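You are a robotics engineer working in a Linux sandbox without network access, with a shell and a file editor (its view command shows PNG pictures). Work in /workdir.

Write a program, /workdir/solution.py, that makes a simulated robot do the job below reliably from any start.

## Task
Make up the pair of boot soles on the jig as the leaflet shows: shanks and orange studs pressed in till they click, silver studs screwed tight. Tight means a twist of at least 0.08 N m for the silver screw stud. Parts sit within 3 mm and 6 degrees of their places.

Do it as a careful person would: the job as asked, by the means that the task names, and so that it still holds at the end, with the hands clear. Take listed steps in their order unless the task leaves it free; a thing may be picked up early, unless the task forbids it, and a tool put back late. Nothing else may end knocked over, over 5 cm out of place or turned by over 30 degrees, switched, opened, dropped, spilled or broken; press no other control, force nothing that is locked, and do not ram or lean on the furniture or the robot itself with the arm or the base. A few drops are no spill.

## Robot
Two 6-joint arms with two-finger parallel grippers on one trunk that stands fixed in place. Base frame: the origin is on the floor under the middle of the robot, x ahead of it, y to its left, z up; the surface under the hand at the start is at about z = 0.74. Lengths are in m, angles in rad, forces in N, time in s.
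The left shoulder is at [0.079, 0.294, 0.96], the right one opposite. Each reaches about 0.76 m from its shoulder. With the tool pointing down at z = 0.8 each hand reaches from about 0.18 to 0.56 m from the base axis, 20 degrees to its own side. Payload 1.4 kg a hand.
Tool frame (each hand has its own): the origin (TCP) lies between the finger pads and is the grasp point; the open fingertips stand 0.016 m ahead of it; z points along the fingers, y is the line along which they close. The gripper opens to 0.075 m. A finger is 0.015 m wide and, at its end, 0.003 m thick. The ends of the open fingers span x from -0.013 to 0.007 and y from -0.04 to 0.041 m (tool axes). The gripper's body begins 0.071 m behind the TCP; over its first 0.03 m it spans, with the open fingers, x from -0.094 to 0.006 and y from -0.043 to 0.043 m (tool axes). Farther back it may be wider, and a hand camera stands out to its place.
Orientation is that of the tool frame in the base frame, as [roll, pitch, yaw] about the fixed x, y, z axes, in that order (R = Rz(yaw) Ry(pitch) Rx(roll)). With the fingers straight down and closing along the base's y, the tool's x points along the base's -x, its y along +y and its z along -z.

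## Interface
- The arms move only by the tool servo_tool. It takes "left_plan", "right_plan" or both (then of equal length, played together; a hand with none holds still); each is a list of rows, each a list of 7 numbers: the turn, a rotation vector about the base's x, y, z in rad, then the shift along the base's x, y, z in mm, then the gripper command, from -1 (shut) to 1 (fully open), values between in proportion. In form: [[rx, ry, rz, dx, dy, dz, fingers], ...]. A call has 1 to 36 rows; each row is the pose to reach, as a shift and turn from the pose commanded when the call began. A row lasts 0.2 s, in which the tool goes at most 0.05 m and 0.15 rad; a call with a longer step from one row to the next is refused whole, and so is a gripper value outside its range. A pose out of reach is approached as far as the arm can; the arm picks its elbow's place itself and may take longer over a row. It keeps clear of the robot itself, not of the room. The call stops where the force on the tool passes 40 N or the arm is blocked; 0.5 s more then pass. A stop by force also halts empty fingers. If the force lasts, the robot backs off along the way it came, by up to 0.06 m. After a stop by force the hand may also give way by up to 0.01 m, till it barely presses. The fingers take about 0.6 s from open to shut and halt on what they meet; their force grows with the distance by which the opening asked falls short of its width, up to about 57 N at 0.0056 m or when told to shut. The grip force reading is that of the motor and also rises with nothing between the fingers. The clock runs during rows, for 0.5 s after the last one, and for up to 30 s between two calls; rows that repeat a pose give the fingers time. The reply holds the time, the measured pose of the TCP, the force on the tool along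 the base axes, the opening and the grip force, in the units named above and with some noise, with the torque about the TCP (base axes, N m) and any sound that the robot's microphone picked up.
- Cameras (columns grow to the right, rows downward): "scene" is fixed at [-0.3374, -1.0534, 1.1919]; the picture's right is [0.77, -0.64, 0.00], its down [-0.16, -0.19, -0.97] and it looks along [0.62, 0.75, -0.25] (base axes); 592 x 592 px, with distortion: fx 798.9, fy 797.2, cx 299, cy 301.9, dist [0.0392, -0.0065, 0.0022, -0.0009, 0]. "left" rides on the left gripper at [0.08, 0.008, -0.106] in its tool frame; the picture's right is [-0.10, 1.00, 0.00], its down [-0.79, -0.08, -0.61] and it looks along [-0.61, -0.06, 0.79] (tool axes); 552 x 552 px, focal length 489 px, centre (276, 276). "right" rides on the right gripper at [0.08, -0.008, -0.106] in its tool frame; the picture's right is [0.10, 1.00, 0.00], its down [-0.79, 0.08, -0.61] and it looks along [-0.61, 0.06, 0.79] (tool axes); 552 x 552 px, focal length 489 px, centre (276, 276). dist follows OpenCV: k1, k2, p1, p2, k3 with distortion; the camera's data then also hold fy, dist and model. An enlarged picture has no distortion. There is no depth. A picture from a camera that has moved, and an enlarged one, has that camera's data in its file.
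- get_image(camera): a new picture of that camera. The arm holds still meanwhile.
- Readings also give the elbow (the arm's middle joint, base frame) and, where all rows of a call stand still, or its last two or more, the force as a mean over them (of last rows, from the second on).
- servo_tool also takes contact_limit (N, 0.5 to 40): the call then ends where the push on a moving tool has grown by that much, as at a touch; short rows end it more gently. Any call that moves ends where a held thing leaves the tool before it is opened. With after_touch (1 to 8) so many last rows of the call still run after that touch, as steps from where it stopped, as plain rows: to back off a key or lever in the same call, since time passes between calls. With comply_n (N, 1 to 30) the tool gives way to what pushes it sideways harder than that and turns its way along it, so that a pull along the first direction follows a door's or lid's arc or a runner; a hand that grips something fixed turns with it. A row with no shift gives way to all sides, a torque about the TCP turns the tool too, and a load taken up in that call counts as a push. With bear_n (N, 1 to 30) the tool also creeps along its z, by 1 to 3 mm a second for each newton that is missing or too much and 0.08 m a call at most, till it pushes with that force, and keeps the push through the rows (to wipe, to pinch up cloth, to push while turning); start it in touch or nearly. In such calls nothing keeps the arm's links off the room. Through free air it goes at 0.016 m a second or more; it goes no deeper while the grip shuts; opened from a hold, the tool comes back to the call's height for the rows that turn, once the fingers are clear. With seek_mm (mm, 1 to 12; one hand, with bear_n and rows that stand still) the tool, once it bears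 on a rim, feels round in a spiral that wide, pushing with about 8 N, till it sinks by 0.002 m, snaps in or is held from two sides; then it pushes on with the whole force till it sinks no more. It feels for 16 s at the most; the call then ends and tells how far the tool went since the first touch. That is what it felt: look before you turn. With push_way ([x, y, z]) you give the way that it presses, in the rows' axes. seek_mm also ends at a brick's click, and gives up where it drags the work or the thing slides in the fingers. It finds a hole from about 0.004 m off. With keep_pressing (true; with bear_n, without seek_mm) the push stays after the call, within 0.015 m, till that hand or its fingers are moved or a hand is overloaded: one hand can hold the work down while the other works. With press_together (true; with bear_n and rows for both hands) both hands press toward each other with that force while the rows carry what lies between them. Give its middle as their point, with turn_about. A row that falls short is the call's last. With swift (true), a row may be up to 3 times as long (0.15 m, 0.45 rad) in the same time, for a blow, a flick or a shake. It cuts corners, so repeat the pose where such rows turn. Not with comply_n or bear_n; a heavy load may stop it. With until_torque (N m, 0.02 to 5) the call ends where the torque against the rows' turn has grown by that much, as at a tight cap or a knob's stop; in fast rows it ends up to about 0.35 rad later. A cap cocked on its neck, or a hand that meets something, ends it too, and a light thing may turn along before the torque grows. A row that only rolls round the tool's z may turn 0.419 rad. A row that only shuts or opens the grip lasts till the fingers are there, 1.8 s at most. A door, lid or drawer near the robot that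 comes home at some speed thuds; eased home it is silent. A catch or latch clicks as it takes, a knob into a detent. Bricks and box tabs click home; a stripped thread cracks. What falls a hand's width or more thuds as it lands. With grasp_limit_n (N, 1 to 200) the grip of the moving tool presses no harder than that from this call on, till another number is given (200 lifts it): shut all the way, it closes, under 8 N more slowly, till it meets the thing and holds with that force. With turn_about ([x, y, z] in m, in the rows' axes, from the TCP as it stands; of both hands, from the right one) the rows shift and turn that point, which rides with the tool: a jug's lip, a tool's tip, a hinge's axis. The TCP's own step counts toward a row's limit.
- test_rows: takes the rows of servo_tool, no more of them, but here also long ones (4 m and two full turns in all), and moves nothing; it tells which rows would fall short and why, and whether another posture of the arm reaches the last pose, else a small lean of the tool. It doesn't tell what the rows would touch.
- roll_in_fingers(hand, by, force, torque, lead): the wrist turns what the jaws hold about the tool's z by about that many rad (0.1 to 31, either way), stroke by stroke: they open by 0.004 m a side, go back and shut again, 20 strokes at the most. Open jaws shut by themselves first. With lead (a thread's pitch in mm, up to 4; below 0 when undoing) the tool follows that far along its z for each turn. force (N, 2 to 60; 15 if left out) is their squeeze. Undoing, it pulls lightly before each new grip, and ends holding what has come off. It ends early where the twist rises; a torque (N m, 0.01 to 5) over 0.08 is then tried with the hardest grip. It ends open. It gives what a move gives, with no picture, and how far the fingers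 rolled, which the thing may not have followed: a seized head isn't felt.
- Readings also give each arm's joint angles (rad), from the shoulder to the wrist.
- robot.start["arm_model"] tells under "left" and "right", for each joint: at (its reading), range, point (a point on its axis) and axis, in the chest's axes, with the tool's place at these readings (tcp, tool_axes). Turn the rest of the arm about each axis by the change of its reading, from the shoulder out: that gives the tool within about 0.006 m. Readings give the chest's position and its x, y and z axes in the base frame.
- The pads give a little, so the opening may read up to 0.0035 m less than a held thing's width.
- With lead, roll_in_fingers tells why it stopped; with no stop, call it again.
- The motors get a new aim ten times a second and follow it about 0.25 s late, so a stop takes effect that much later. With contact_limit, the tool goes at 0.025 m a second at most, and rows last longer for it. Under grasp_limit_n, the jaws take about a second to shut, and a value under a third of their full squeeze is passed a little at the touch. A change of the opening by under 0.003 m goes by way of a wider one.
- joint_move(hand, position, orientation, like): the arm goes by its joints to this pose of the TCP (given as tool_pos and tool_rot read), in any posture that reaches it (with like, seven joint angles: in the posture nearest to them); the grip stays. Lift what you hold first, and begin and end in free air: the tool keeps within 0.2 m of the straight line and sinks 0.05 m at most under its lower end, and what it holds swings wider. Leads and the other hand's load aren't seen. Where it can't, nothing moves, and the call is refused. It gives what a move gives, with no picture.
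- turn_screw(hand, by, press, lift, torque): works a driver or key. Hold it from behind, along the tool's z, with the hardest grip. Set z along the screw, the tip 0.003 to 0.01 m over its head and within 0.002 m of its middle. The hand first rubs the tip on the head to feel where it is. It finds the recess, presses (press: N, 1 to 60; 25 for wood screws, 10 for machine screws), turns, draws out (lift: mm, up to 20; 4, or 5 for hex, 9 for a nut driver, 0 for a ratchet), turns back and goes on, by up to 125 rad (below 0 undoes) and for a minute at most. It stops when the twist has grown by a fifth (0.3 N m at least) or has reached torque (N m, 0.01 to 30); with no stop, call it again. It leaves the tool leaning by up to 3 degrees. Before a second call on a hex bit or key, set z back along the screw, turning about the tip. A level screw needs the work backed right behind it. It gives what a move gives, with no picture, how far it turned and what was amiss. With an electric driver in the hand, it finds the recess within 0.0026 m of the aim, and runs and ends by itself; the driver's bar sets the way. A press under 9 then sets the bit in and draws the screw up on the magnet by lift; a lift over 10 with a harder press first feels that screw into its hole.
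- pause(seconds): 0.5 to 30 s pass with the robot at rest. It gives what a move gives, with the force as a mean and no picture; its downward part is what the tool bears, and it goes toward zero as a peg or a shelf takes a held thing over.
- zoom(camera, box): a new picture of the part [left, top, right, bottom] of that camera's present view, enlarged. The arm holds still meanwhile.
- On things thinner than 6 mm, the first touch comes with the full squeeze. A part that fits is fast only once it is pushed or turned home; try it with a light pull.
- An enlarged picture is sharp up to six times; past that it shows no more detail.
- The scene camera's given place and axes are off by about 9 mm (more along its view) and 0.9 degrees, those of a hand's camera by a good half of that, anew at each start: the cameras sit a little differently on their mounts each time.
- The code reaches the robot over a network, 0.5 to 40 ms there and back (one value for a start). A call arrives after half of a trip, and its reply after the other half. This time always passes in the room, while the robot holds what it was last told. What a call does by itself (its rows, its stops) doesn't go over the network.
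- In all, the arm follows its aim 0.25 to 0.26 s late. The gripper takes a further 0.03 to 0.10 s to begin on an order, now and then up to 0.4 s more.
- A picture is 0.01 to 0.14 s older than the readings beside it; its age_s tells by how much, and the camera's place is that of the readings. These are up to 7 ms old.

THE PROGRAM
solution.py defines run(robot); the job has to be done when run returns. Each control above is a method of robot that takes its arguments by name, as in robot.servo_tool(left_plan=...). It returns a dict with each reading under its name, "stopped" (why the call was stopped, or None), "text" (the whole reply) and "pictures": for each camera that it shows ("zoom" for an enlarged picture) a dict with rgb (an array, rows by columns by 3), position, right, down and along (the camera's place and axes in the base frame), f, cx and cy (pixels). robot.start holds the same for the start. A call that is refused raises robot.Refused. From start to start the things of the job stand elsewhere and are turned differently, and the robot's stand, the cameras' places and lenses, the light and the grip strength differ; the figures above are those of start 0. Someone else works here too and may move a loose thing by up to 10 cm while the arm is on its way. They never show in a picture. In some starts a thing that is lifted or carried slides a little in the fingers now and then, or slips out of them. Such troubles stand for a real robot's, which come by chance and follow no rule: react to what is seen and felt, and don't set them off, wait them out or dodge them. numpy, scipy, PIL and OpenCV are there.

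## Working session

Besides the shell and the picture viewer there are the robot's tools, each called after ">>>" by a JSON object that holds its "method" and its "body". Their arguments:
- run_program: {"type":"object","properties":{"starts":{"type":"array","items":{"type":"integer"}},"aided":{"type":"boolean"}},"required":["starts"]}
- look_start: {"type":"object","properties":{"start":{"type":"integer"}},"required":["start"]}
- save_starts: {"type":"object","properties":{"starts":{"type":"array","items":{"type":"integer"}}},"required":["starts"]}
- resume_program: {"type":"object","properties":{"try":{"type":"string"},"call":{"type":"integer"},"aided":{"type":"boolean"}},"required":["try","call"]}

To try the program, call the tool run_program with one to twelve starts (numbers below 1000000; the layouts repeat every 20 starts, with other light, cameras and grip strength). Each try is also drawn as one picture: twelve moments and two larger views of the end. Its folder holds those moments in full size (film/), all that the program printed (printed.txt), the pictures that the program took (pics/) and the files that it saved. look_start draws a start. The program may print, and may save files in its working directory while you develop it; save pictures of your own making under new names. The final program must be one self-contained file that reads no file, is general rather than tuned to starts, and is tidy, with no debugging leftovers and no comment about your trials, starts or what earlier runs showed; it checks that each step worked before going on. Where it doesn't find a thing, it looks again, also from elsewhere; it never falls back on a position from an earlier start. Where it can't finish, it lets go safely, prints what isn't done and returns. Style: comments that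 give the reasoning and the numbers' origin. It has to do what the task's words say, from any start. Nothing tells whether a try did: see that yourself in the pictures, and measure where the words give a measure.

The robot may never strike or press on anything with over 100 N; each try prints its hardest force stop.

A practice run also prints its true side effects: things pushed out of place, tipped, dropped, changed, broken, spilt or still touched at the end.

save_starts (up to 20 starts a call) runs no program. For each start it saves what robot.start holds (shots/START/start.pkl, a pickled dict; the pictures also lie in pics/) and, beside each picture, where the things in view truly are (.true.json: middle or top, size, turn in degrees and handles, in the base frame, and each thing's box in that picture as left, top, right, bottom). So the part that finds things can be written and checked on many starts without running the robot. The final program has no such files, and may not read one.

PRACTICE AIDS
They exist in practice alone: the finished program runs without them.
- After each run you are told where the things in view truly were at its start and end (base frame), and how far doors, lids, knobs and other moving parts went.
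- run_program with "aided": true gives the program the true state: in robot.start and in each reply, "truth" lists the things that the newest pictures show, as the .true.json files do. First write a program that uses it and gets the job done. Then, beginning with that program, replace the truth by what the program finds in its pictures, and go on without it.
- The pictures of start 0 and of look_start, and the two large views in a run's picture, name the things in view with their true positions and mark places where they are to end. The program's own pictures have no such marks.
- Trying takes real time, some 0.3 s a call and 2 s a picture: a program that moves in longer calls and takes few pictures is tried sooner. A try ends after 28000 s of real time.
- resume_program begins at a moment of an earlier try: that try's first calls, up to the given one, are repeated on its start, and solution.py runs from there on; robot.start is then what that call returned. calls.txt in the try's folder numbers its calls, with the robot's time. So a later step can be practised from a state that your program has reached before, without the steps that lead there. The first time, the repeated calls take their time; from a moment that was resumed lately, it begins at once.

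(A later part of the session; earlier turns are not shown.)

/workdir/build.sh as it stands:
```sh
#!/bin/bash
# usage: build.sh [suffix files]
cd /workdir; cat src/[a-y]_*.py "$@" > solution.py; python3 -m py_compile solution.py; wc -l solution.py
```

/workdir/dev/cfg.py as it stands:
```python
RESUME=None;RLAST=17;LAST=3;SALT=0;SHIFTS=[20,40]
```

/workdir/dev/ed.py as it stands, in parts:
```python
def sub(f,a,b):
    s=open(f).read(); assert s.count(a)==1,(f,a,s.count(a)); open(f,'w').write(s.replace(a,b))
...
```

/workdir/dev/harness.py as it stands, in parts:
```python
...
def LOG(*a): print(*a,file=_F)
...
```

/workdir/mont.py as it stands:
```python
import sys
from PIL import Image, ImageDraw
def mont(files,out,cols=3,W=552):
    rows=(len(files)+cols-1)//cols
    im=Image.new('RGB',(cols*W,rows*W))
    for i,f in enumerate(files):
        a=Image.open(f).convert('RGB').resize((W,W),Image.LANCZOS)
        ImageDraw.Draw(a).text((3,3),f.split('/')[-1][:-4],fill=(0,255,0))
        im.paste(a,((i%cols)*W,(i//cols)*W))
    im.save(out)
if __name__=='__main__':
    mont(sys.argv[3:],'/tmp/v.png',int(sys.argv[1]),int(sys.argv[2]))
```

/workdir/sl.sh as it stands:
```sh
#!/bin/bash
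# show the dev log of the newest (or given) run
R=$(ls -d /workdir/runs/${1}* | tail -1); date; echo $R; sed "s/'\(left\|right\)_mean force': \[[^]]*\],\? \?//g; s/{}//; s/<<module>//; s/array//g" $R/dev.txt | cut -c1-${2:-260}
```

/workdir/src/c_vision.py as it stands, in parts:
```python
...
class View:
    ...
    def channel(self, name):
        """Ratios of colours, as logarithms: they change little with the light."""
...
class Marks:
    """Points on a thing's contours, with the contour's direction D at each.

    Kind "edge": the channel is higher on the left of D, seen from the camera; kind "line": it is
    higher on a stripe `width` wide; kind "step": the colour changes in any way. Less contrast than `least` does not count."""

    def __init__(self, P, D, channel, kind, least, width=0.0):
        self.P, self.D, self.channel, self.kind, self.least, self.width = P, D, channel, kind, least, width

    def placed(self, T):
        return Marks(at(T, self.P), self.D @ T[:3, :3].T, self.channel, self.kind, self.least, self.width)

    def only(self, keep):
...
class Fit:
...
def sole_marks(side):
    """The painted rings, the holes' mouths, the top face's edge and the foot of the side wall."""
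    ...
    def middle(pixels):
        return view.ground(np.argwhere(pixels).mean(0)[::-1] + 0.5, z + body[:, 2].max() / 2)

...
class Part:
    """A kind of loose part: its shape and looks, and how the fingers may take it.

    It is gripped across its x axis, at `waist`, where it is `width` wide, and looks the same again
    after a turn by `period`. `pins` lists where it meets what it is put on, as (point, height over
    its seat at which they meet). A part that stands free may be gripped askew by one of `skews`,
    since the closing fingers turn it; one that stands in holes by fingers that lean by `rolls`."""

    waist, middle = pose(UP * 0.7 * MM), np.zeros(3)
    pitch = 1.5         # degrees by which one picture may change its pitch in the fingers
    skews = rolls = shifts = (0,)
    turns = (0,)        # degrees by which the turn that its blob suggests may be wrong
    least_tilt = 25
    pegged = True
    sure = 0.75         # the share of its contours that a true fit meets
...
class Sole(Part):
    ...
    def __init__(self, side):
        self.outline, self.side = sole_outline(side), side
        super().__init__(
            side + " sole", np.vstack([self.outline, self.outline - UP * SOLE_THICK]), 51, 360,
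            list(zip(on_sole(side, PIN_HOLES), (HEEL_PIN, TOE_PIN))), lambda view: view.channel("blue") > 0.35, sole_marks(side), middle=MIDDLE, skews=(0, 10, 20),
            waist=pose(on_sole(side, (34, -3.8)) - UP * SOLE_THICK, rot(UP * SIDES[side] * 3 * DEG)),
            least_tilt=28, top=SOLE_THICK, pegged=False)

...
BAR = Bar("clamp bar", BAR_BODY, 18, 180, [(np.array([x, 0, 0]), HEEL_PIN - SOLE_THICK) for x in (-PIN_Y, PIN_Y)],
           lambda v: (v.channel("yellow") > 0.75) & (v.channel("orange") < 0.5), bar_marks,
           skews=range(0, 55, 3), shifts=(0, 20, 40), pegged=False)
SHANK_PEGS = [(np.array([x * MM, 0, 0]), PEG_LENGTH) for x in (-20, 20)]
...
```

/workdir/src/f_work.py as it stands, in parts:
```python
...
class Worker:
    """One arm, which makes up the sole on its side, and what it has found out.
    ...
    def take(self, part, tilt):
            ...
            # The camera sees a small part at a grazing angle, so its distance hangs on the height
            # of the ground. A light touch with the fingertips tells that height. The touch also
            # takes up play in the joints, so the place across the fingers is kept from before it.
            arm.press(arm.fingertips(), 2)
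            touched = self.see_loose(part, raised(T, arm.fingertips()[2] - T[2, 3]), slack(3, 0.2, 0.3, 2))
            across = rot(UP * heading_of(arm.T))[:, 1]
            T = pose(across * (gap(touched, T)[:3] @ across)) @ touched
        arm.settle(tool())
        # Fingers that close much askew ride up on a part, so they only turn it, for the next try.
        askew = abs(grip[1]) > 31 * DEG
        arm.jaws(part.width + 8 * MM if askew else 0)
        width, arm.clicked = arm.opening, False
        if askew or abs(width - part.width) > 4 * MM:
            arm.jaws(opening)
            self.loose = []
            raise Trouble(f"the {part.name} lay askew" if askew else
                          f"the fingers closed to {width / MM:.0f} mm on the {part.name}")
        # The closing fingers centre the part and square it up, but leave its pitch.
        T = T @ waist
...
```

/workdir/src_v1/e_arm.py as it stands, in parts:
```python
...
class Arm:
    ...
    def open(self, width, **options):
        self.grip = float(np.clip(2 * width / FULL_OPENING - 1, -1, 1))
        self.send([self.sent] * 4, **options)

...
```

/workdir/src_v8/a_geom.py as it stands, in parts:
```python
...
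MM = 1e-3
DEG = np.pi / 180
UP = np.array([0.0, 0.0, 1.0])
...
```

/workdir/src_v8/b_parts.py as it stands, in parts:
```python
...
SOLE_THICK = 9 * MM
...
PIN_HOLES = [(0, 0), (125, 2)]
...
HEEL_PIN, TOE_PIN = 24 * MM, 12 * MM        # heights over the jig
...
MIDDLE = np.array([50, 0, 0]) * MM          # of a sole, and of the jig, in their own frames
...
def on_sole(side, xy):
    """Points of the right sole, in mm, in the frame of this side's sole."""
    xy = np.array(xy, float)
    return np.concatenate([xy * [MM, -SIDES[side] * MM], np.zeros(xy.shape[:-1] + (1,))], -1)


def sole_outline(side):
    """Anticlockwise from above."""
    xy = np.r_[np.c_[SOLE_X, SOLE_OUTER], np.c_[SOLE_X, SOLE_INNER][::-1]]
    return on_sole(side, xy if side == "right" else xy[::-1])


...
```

```bash
cd /workdir && for s in 62 71; do ./sl.sh 033_start$s 200 | awk '/left the tool/{f=1} f' | grep -E "pic .*see_loose|fit see_loose|fit find|PLAN|PRINT|press<take|jaws<take" | cut -c1-190 | head -34; done
```

```text
PRINT Trying again: the right arm was stopped: stopped in row 30 (right hand): the held thing left the tool; the commanded pose is now the measured one.
   fit find share 0.63 n 86 x [4.6 -0.7 -1.4 0.7 1.5 -0.7 -0.8 0.0] doubt [5.7 3.2 5.9 5.2 3.3 1.8] T [587.2 -126.0 738.1] [0.4 1.6 21.6]
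   PLAN clamp bar turn 0 shift 20 [25.0 -0.0 -0.0]
#123 pic 49 right ['see_loose', 'take'] 1.2s
   fit see_loose share 0.40 n 91 x [3.4 8.2 1.7 -0.0 -0.0 3.5 -0.3 0.0] doubt [0.8 0.2 0.8 0.3 0.3 0.1] T [582.6 -118.1 741.2] [-0.0 -0.0 25.8]
#125 pic 50 right ['see_loose', 'take'] 1.1s
   fit see_loose share 0.31 n 91 x [0.9 -0.4 0.4 0.0 -0.0 -0.2 0.0 0.0] doubt [0.8 0.2 0.7 0.3 0.3 0.1] T [583.7 -118.1 741.6] [-0.0 -0.0 25.6]
PRINT Trying again: the clamp bar is no longer where it was seen.
   fit find share 0.72 n 142 x [7.6 -2.6 -4.9 -0.2 4.3 -2.5 -1.1 0.0] doubt [4.8 2.7 5.3 4.8 2.5 1.3] T [578.2 -123.6 747.5] [-1.0 4.2 20.6]
   PLAN clamp bar turn 0 shift 20 [25.0 -0.0 -0.0]
#150 pic 62 right ['see_loose', 'take'] 1.0s
   fit see_loose share 0.33 n 95 x [1.7 0.6 1.9 -0.0 -0.2 2.5 0.3 0.0] doubt [0.8 0.2 0.7 0.3 0.3 0.1] T [571.5 -122.9 754.4] [-0.0 -0.2 25.6]
PRINT Trying again: the clamp bar is no longer where it was seen.
   fit find share 0.67 n 87 x [5.2 -1.9 -2.8 0.8 0.2 0.4 -1.0 -0.0] doubt [5.7 3.3 5.9 5.2 3.6 2.0] T [587.3 -127.2 736.7] [0.7 0.3 22.6]
   PLAN clamp bar turn 0 shift 20 [25.0 -0.0 -0.0]
#175 pic 74 right ['see_loose', 'take'] 1.4s
   fit see_loose share 0.41 n 97 x [-0.7 11.1 0.3 0.0 -0.0 3.5 -0.6 0.0] doubt [0.9 0.3 1.1 0.3 0.3 0.1] T [582.5 -117.2 739.8] [0.0 -0.0 26.0]
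#177 pic 75 right ['see_loose', 'take'] 0.9s
   fit see_loose share 0.22 n 66 x [1.3 -1.9 0.6 -0.0 -0.0 -0.1 0.1 0.0] doubt [0.8 0.2 0.8 0.3 0.3 0.1] T [584.5 -118.4 740.4] [0.0 -0.1 25.9]
PRINT Trying again: the clamp bar is no longer where it was seen.
   fit find share 0.68 n 134 x [8.9 -2.7 -5.0 0.5 5.3 -3.1 -1.3 0.0] doubt [4.8 2.6 5.3 4.9 2.3 1.1] T [580.4 -123.1 747.4] [-0.5 5.3 20.0]
   PLAN clamp bar turn 0 shift 20 [25.0 -0.0 -0.0]
#204 pic 88 right ['see_loose', 'take'] 0.9s
   fit see_loose share 0.34 n 97 x [2.7 1.0 1.5 -0.0 -0.1 2.4 0.2 0.0] doubt [0.8 0.2 0.7 0.3 0.3 0.1] T [573.3 -122.2 754.0] [-0.0 -0.1 25.5]
#206 pic 89 right ['see_loose', 'take'] 0.9s
   fit see_loose share 0.35 n 101 x [0.1 0.2 0.8 -0.0 -0.2 0.2 0.3 0.0] doubt [0.8 0.2 0.6 0.3 0.3 0.1] T [573.3 -121.9 754.8] [0.0 -0.2 25.7]
#207 t=373.9  right press<take<once  (3, ([-6.3, -2.9, -8.8])) -> [548.5 -131.3 768.4] F [6.3, 2.5, -0.7] M [0.06, 0.1, -0.05] w 0.0359 0.0   0.9s
#208 pic 90 right ['see_loose', 'take'] 1.0s
   fit see_loose share 0.31 n 86 x [5.1 -1.7 0.0 -0.0 0.0 -0.1 -0.1 0.0] doubt [0.4 0.2 0.2 0.3 0.3 0.1] T [578.6 -121.2 750.0] [-0.0 -0.2 25.6]
PRINT Trying again: the clamp bar is no longer where it was seen.
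   fit find share 0.64 n 87 x [4.3 -0.2 -0.4 0.8 3.4 -1.8 -0.8 0.0] doubt [5.7 3.2 5.9 5.1 3.3 1.8] T [587.3 -124.6 739.1] [0.1 3.5 20.4]
   PLAN clamp bar turn 0 shift 20 [25.0 -0.0 -0.0]
#233 pic 102 right ['see_loose', 'take'] 0.9s
   fit see_loose share 0.37 n 86 x [1.9 7.9 1.2 -0.1 -0.0 3.7 -0.2 0.0] doubt [0.9 0.2 0.9 0.3 0.3 0.1] T [582.0 -117.9 740.7] [-0.1 -0.0 25.9]
PRINT Trying again: the right arm was stopped: stopped in row 26 (right hand): the held thing left the tool; the commanded pose is now the measured one.
   fit find share 0.63 n 65 x [2.1 -1.1 -2.0 0.1 -0.0 0.1 -0.7 0.0] doubt [6.2 3.6 6.0 5.5 3.9 2.2] T [619.2 -125.0 737.5] [0.1 0.0 35.0]
   PLAN clamp bar turn 0 shift 40 [29.0 -0.0 -0.0]
#114 pic 45 right ['see_loose', 'take'] 1.3s
   fit see_loose share 0.12 n 27 x [0.2 7.6 0.7 0.0 -0.0 -0.5 -0.2 0.0] doubt [1.2 0.3 1.0 0.3 0.3 0.4] T [612.6 -118.9 740.2] [0.0 -0.0 34.3]
PRINT Trying again: the clamp bar is no longer where it was seen.
   fit find share 0.59 n 58 x [-4.5 0.7 -8.7 0.9 -2.5 -0.2 0.0 0.0] doubt [6.7 0.7 8.1 4.9 5.5 0.4] T [605.7 -122.6 751.8] [1.7 -2.1 38.5]
   PLAN clamp bar turn 0 shift 40 [29.0 -0.0 -0.0]
#119 pic 47 right ['see_loose', 'take'] 1.3s
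   fit see_loose share 0.40 n 100 x [-0.7 2.0 2.8 2.6 -3.8 -0.2 0.0 -0.1] doubt [2.9 0.3 1.8 1.9 0.8 0.1] T [603.8 -121.6 754.6] [5.5 -4.9 38.3]
#120 pic 48 right ['see_loose', 'take'] 0.7s
   fit see_loose share 0.41 n 101 x [-0.1 -0.0 0.1 0.0 -0.0 0.0 0.0 -0.1] doubt [0.9 0.2 0.7 0.3 0.2 0.1] T [603.7 -121.6 754.6] [5.5 -4.9 38.3]
#122 pic 49 right ['see_loose', 'take'] 0.9s
   fit see_loose share 0.34 n 82 x [-2.0 -0.4 -0.2 0.1 -0.2 -0.0 0.3 -0.2] doubt [1.1 0.2 0.6 0.3 0.2 0.1] T [602.4 -123.2 754.2] [5.7 -5.0 38.3]
#124 t=232.2  right jaws<take<once  (3, ([0.0, 0.0, 0.0])) -> [557.3 -155.6 764.6] F [-0.8, -1.9, 0.8] M [0.03, -0.03, -0.01] w 0.0093 58.0   2.6s
#125 t=233.6  right jaws<take<once  (3, ([0.0, 0.0, 0.0])) -> [557.6 -155.3 764.7] F [-0.4, 0.0, -0.5] M [0.0, 0.02, 0.06] w 0.0364 0.2   2.1s
PRINT Trying again: the fingers closed to 9 mm on the clamp bar.
   fit find share 0.61 n 51 x [0.2 0.0 -0.2 2.2 0.0 -0.0 -0.1 0.0] doubt [6.8 0.8 8.0 5.1 5.4 0.4] T [614.7 -114.6 752.2] [2.1 0.7 37.6]
   PLAN clamp bar turn 0 shift 40 [29.0 -0.0 -0.0]
#130 pic 51 right ['see_loose', 'take'] 0.9s
   fit see_loose share 0.33 n 76 x [-1.3 1.5 0.0 0.0 -0.1 -0.1 0.0 -0.3] doubt [1.2 0.2 0.8 0.3 0.3 0.1] T [612.6 -114.3 752.5] [0.1 -0.1 37.5]
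PRINT Trying again: the clamp bar is no longer where it was seen.
   fit find share 0.62 n 65 x [3.5 -2.5 -4.5 0.9 1.1 -0.6 -1.2 0.0] doubt [6.1 3.4 5.9 5.4 3.7 2.1] T [604.1 -126.3 747.9] [0.6 1.3 33.4]
   PLAN clamp bar turn 0 shift 40 [29.0 -0.0 -0.0]
#147 pic 59 right ['see_loose', 'take'] 1.0s
   fit see_loose share 0.31 n 72 x [-0.3 0.8 0.2 0.0 -0.0 2.9 0.2 0.0] doubt [1.2 0.2 0.8 0.3 0.3 0.1] T [599.1 -125.7 752.7] [0.1 -0.0 36.9]
PRINT Trying again: the clamp bar is no longer where it was seen.
   fit find share 0.65 n 68 x [2.1 -1.6 -2.8 0.5 0.7 -0.4 -0.8 -0.0] doubt [6.2 3.4 6.0 5.4 3.8 2.1] T [618.5 -124.5 736.6] [0.3 0.9 33.5]
   PLAN clamp bar turn 0 shift 40 [29.0 -0.0 -0.0]
#170 pic 70 right ['see_loose', 'take'] 0.9s
   fit see_loose share 0.12 n 27 x [0.5 6.5 0.7 0.0 0.0 -0.9 -0.2 0.0] doubt [1.2 0.3 1.0 0.3 0.3 0.4] T [612.6 -118.7 740.2] [0.0 0.0 33.0]
PRINT Trying again: the clamp bar is no longer where it was seen.
   fit find share 0.65 n 66 x [2.4 -1.1 -2.1 0.4 -0.1 0.1 -0.7 -0.0] doubt [6.2 3.4 6.0 5.4 3.9 2.2] T [618.8 -124.4 737.4] [0.4 0.0 33.8]
   PLAN clamp bar turn 0 shift 40 [29.0 -0.0 -0.0]
```

```bash
cd /workdir && python3 mont.py 2 700 runs/033_start62/o049.jpg runs/033_start62/o062.jpg runs/033_start71/o045.jpg runs/033_start71/o048.jpg
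```

```text
(no output)
```

View /tmp/v.png

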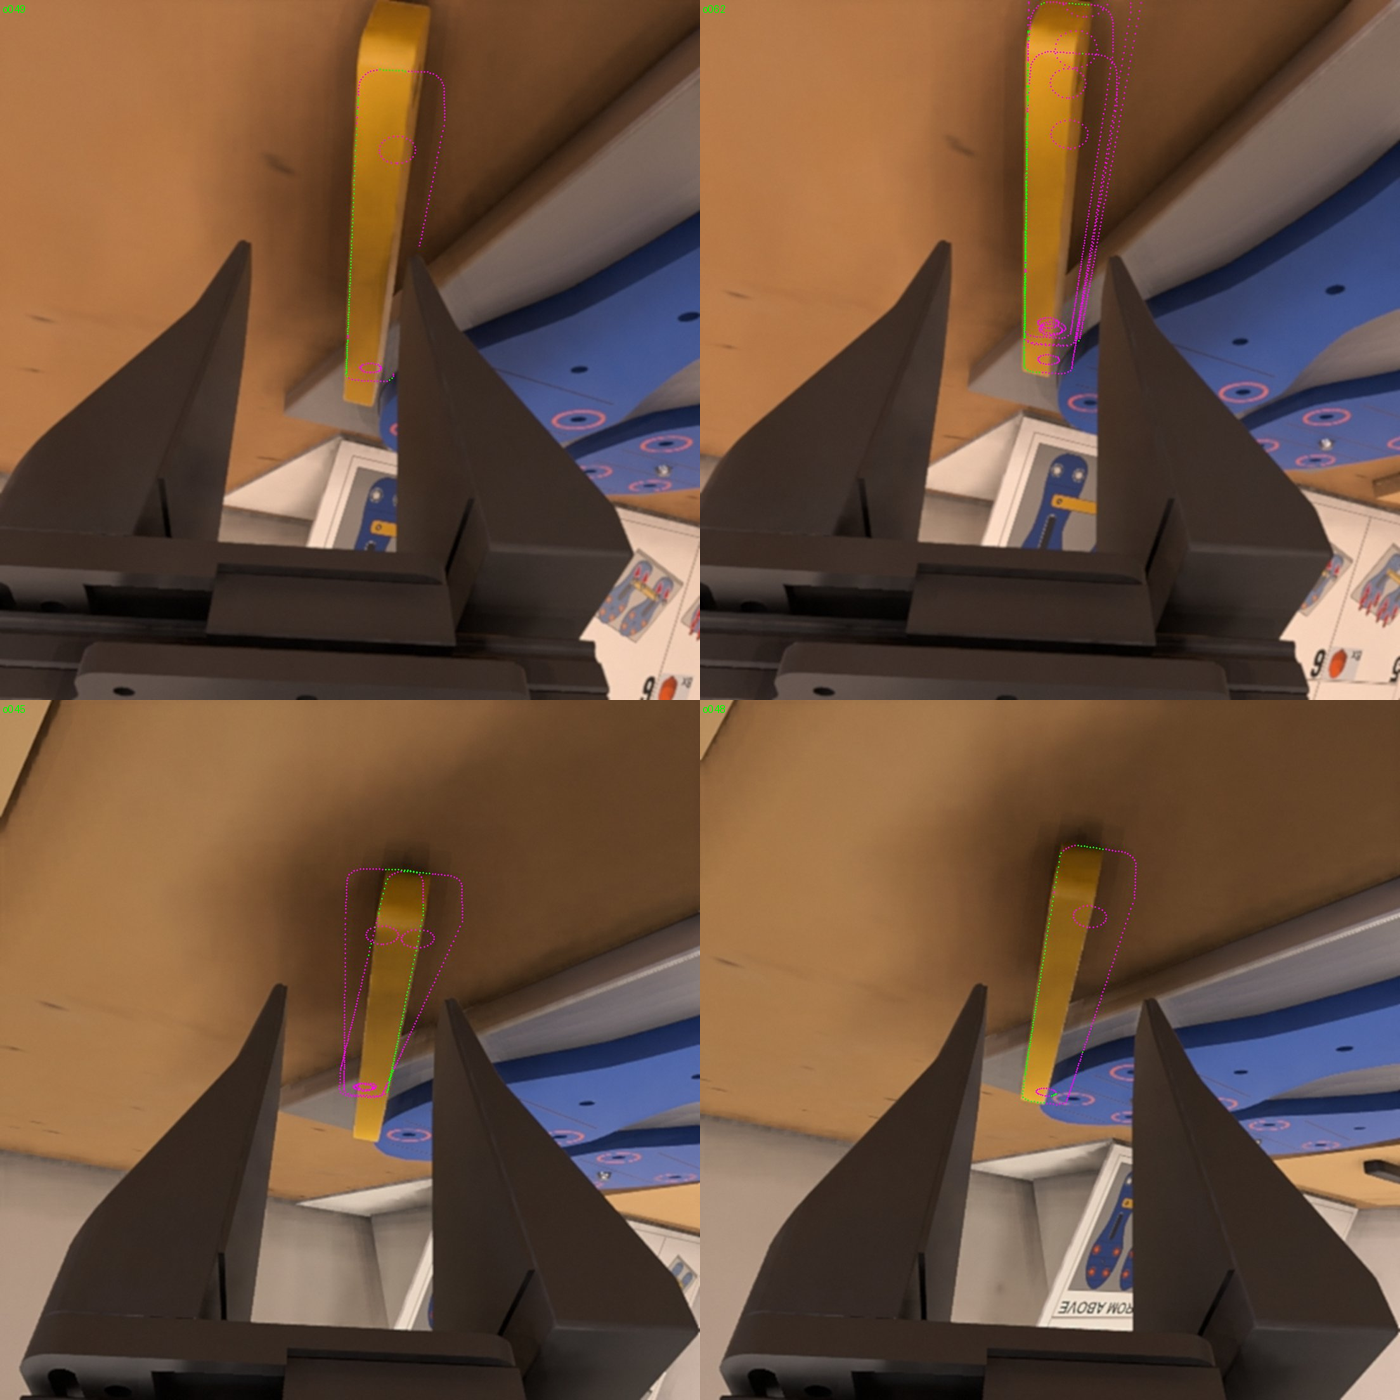

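```bash
cd /workdir && cat > /tmp/e5.py <<'E'
exec(open('/workdir/dev/ed.py').read())
sub(F,'''        # Fingers that close much askew ride up on a part, so they only turn it, for the next try.
        askew = abs(grip[1]) > 31 * DEG
''','''        # Fingers that close askew ride up on a part, the more so away from its middle. Where that
        # would leave a poor grip they only turn it, for the next try.
        askew = abs(grip[1]) > (7 if shift else 31) * DEG
''')
sub(C,'''    Kind "edge": the channel is higher on the left of D, seen from the camera; kind "line": it is
    higher on a stripe `width` wide; kind "step": the colour changes in any way. Less contrast than `least` does not count."""''',
'''    Kind "edge": the channel is higher on the left of D, seen from the camera. Kind "line": it is
    higher on a stripe `width` wide. Kind "step": the colour changes in any way. Less contrast
    than `least` does not count."""''')
sub(C,'''    its seat at which they meet). A part that stands free may be gripped askew by one of `skews`,
    since the closing fingers turn it; one that stands in holes by fingers that lean by `rolls`."""''',
'''    its seat at which they meet). A part that lies free may be gripped askew by one of `skews`
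    (degrees), since the closing fingers turn it, and short of its waist by one of `shifts` (mm);
    one that stands in holes, by fingers that lean sideways by one of `rolls` (degrees)."""''')
sub(C,'''            side + " sole", np.vstack([self.outline, self.outline - UP * SOLE_THICK]), 51, 360,
            list(zip(on_sole(side, PIN_HOLES), (HEEL_PIN, TOE_PIN))), lambda view: view.channel("blue") > 0.35, sole_marks(side), middle=MIDDLE, skews=(0, 10, 20),
''','''            side + " sole", np.vstack([self.outline, self.outline - UP * SOLE_THICK]), 51, 360,
            list(zip(on_sole(side, PIN_HOLES), (HEEL_PIN, TOE_PIN))),
            lambda view: view.channel("blue") > 0.35, sole_marks(side), middle=MIDDLE, skews=(0, 10, 20),
''')
sub(C,'''        self.outline, self.side = sole_outline(side), side
''','''        self.outline = sole_outline(side)
''')
sub(C,'''           lambda v: (v.channel("yellow") > 0.75) & (v.channel("orange") < 0.5), bar_marks,
           skews=range''','''          lambda v: (v.channel("yellow") > 0.75) & (v.channel("orange") < 0.5), bar_marks,
          skews=range''')
E
python3 /tmp/e5.py; grep -n "\.side\b" src/c_vision.py; cat > dev/plan.py <<'E'

_plan0=Worker.plan_grip
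def _plan(self,part,T,tilt):
    out=_plan0(self,part,T,tilt);LOG('   PLAN',part.name,'turn %.0f shift %.0f'%(out[0]/DEG,out[1]/MM),np.array(out[2])/DEG);return out
Worker.plan_grip=_plan
E
echo 'RESUME=None;RLAST=17;LAST=17;SALT=0' > dev/cfg.py && ./build.sh dev/harness.py dev/cfg.py dev/real.py dev/plan.py; awk 'length>120{print FILENAME": "FNR": "length}' src/*.py
```

```text
1617 solution.py
```

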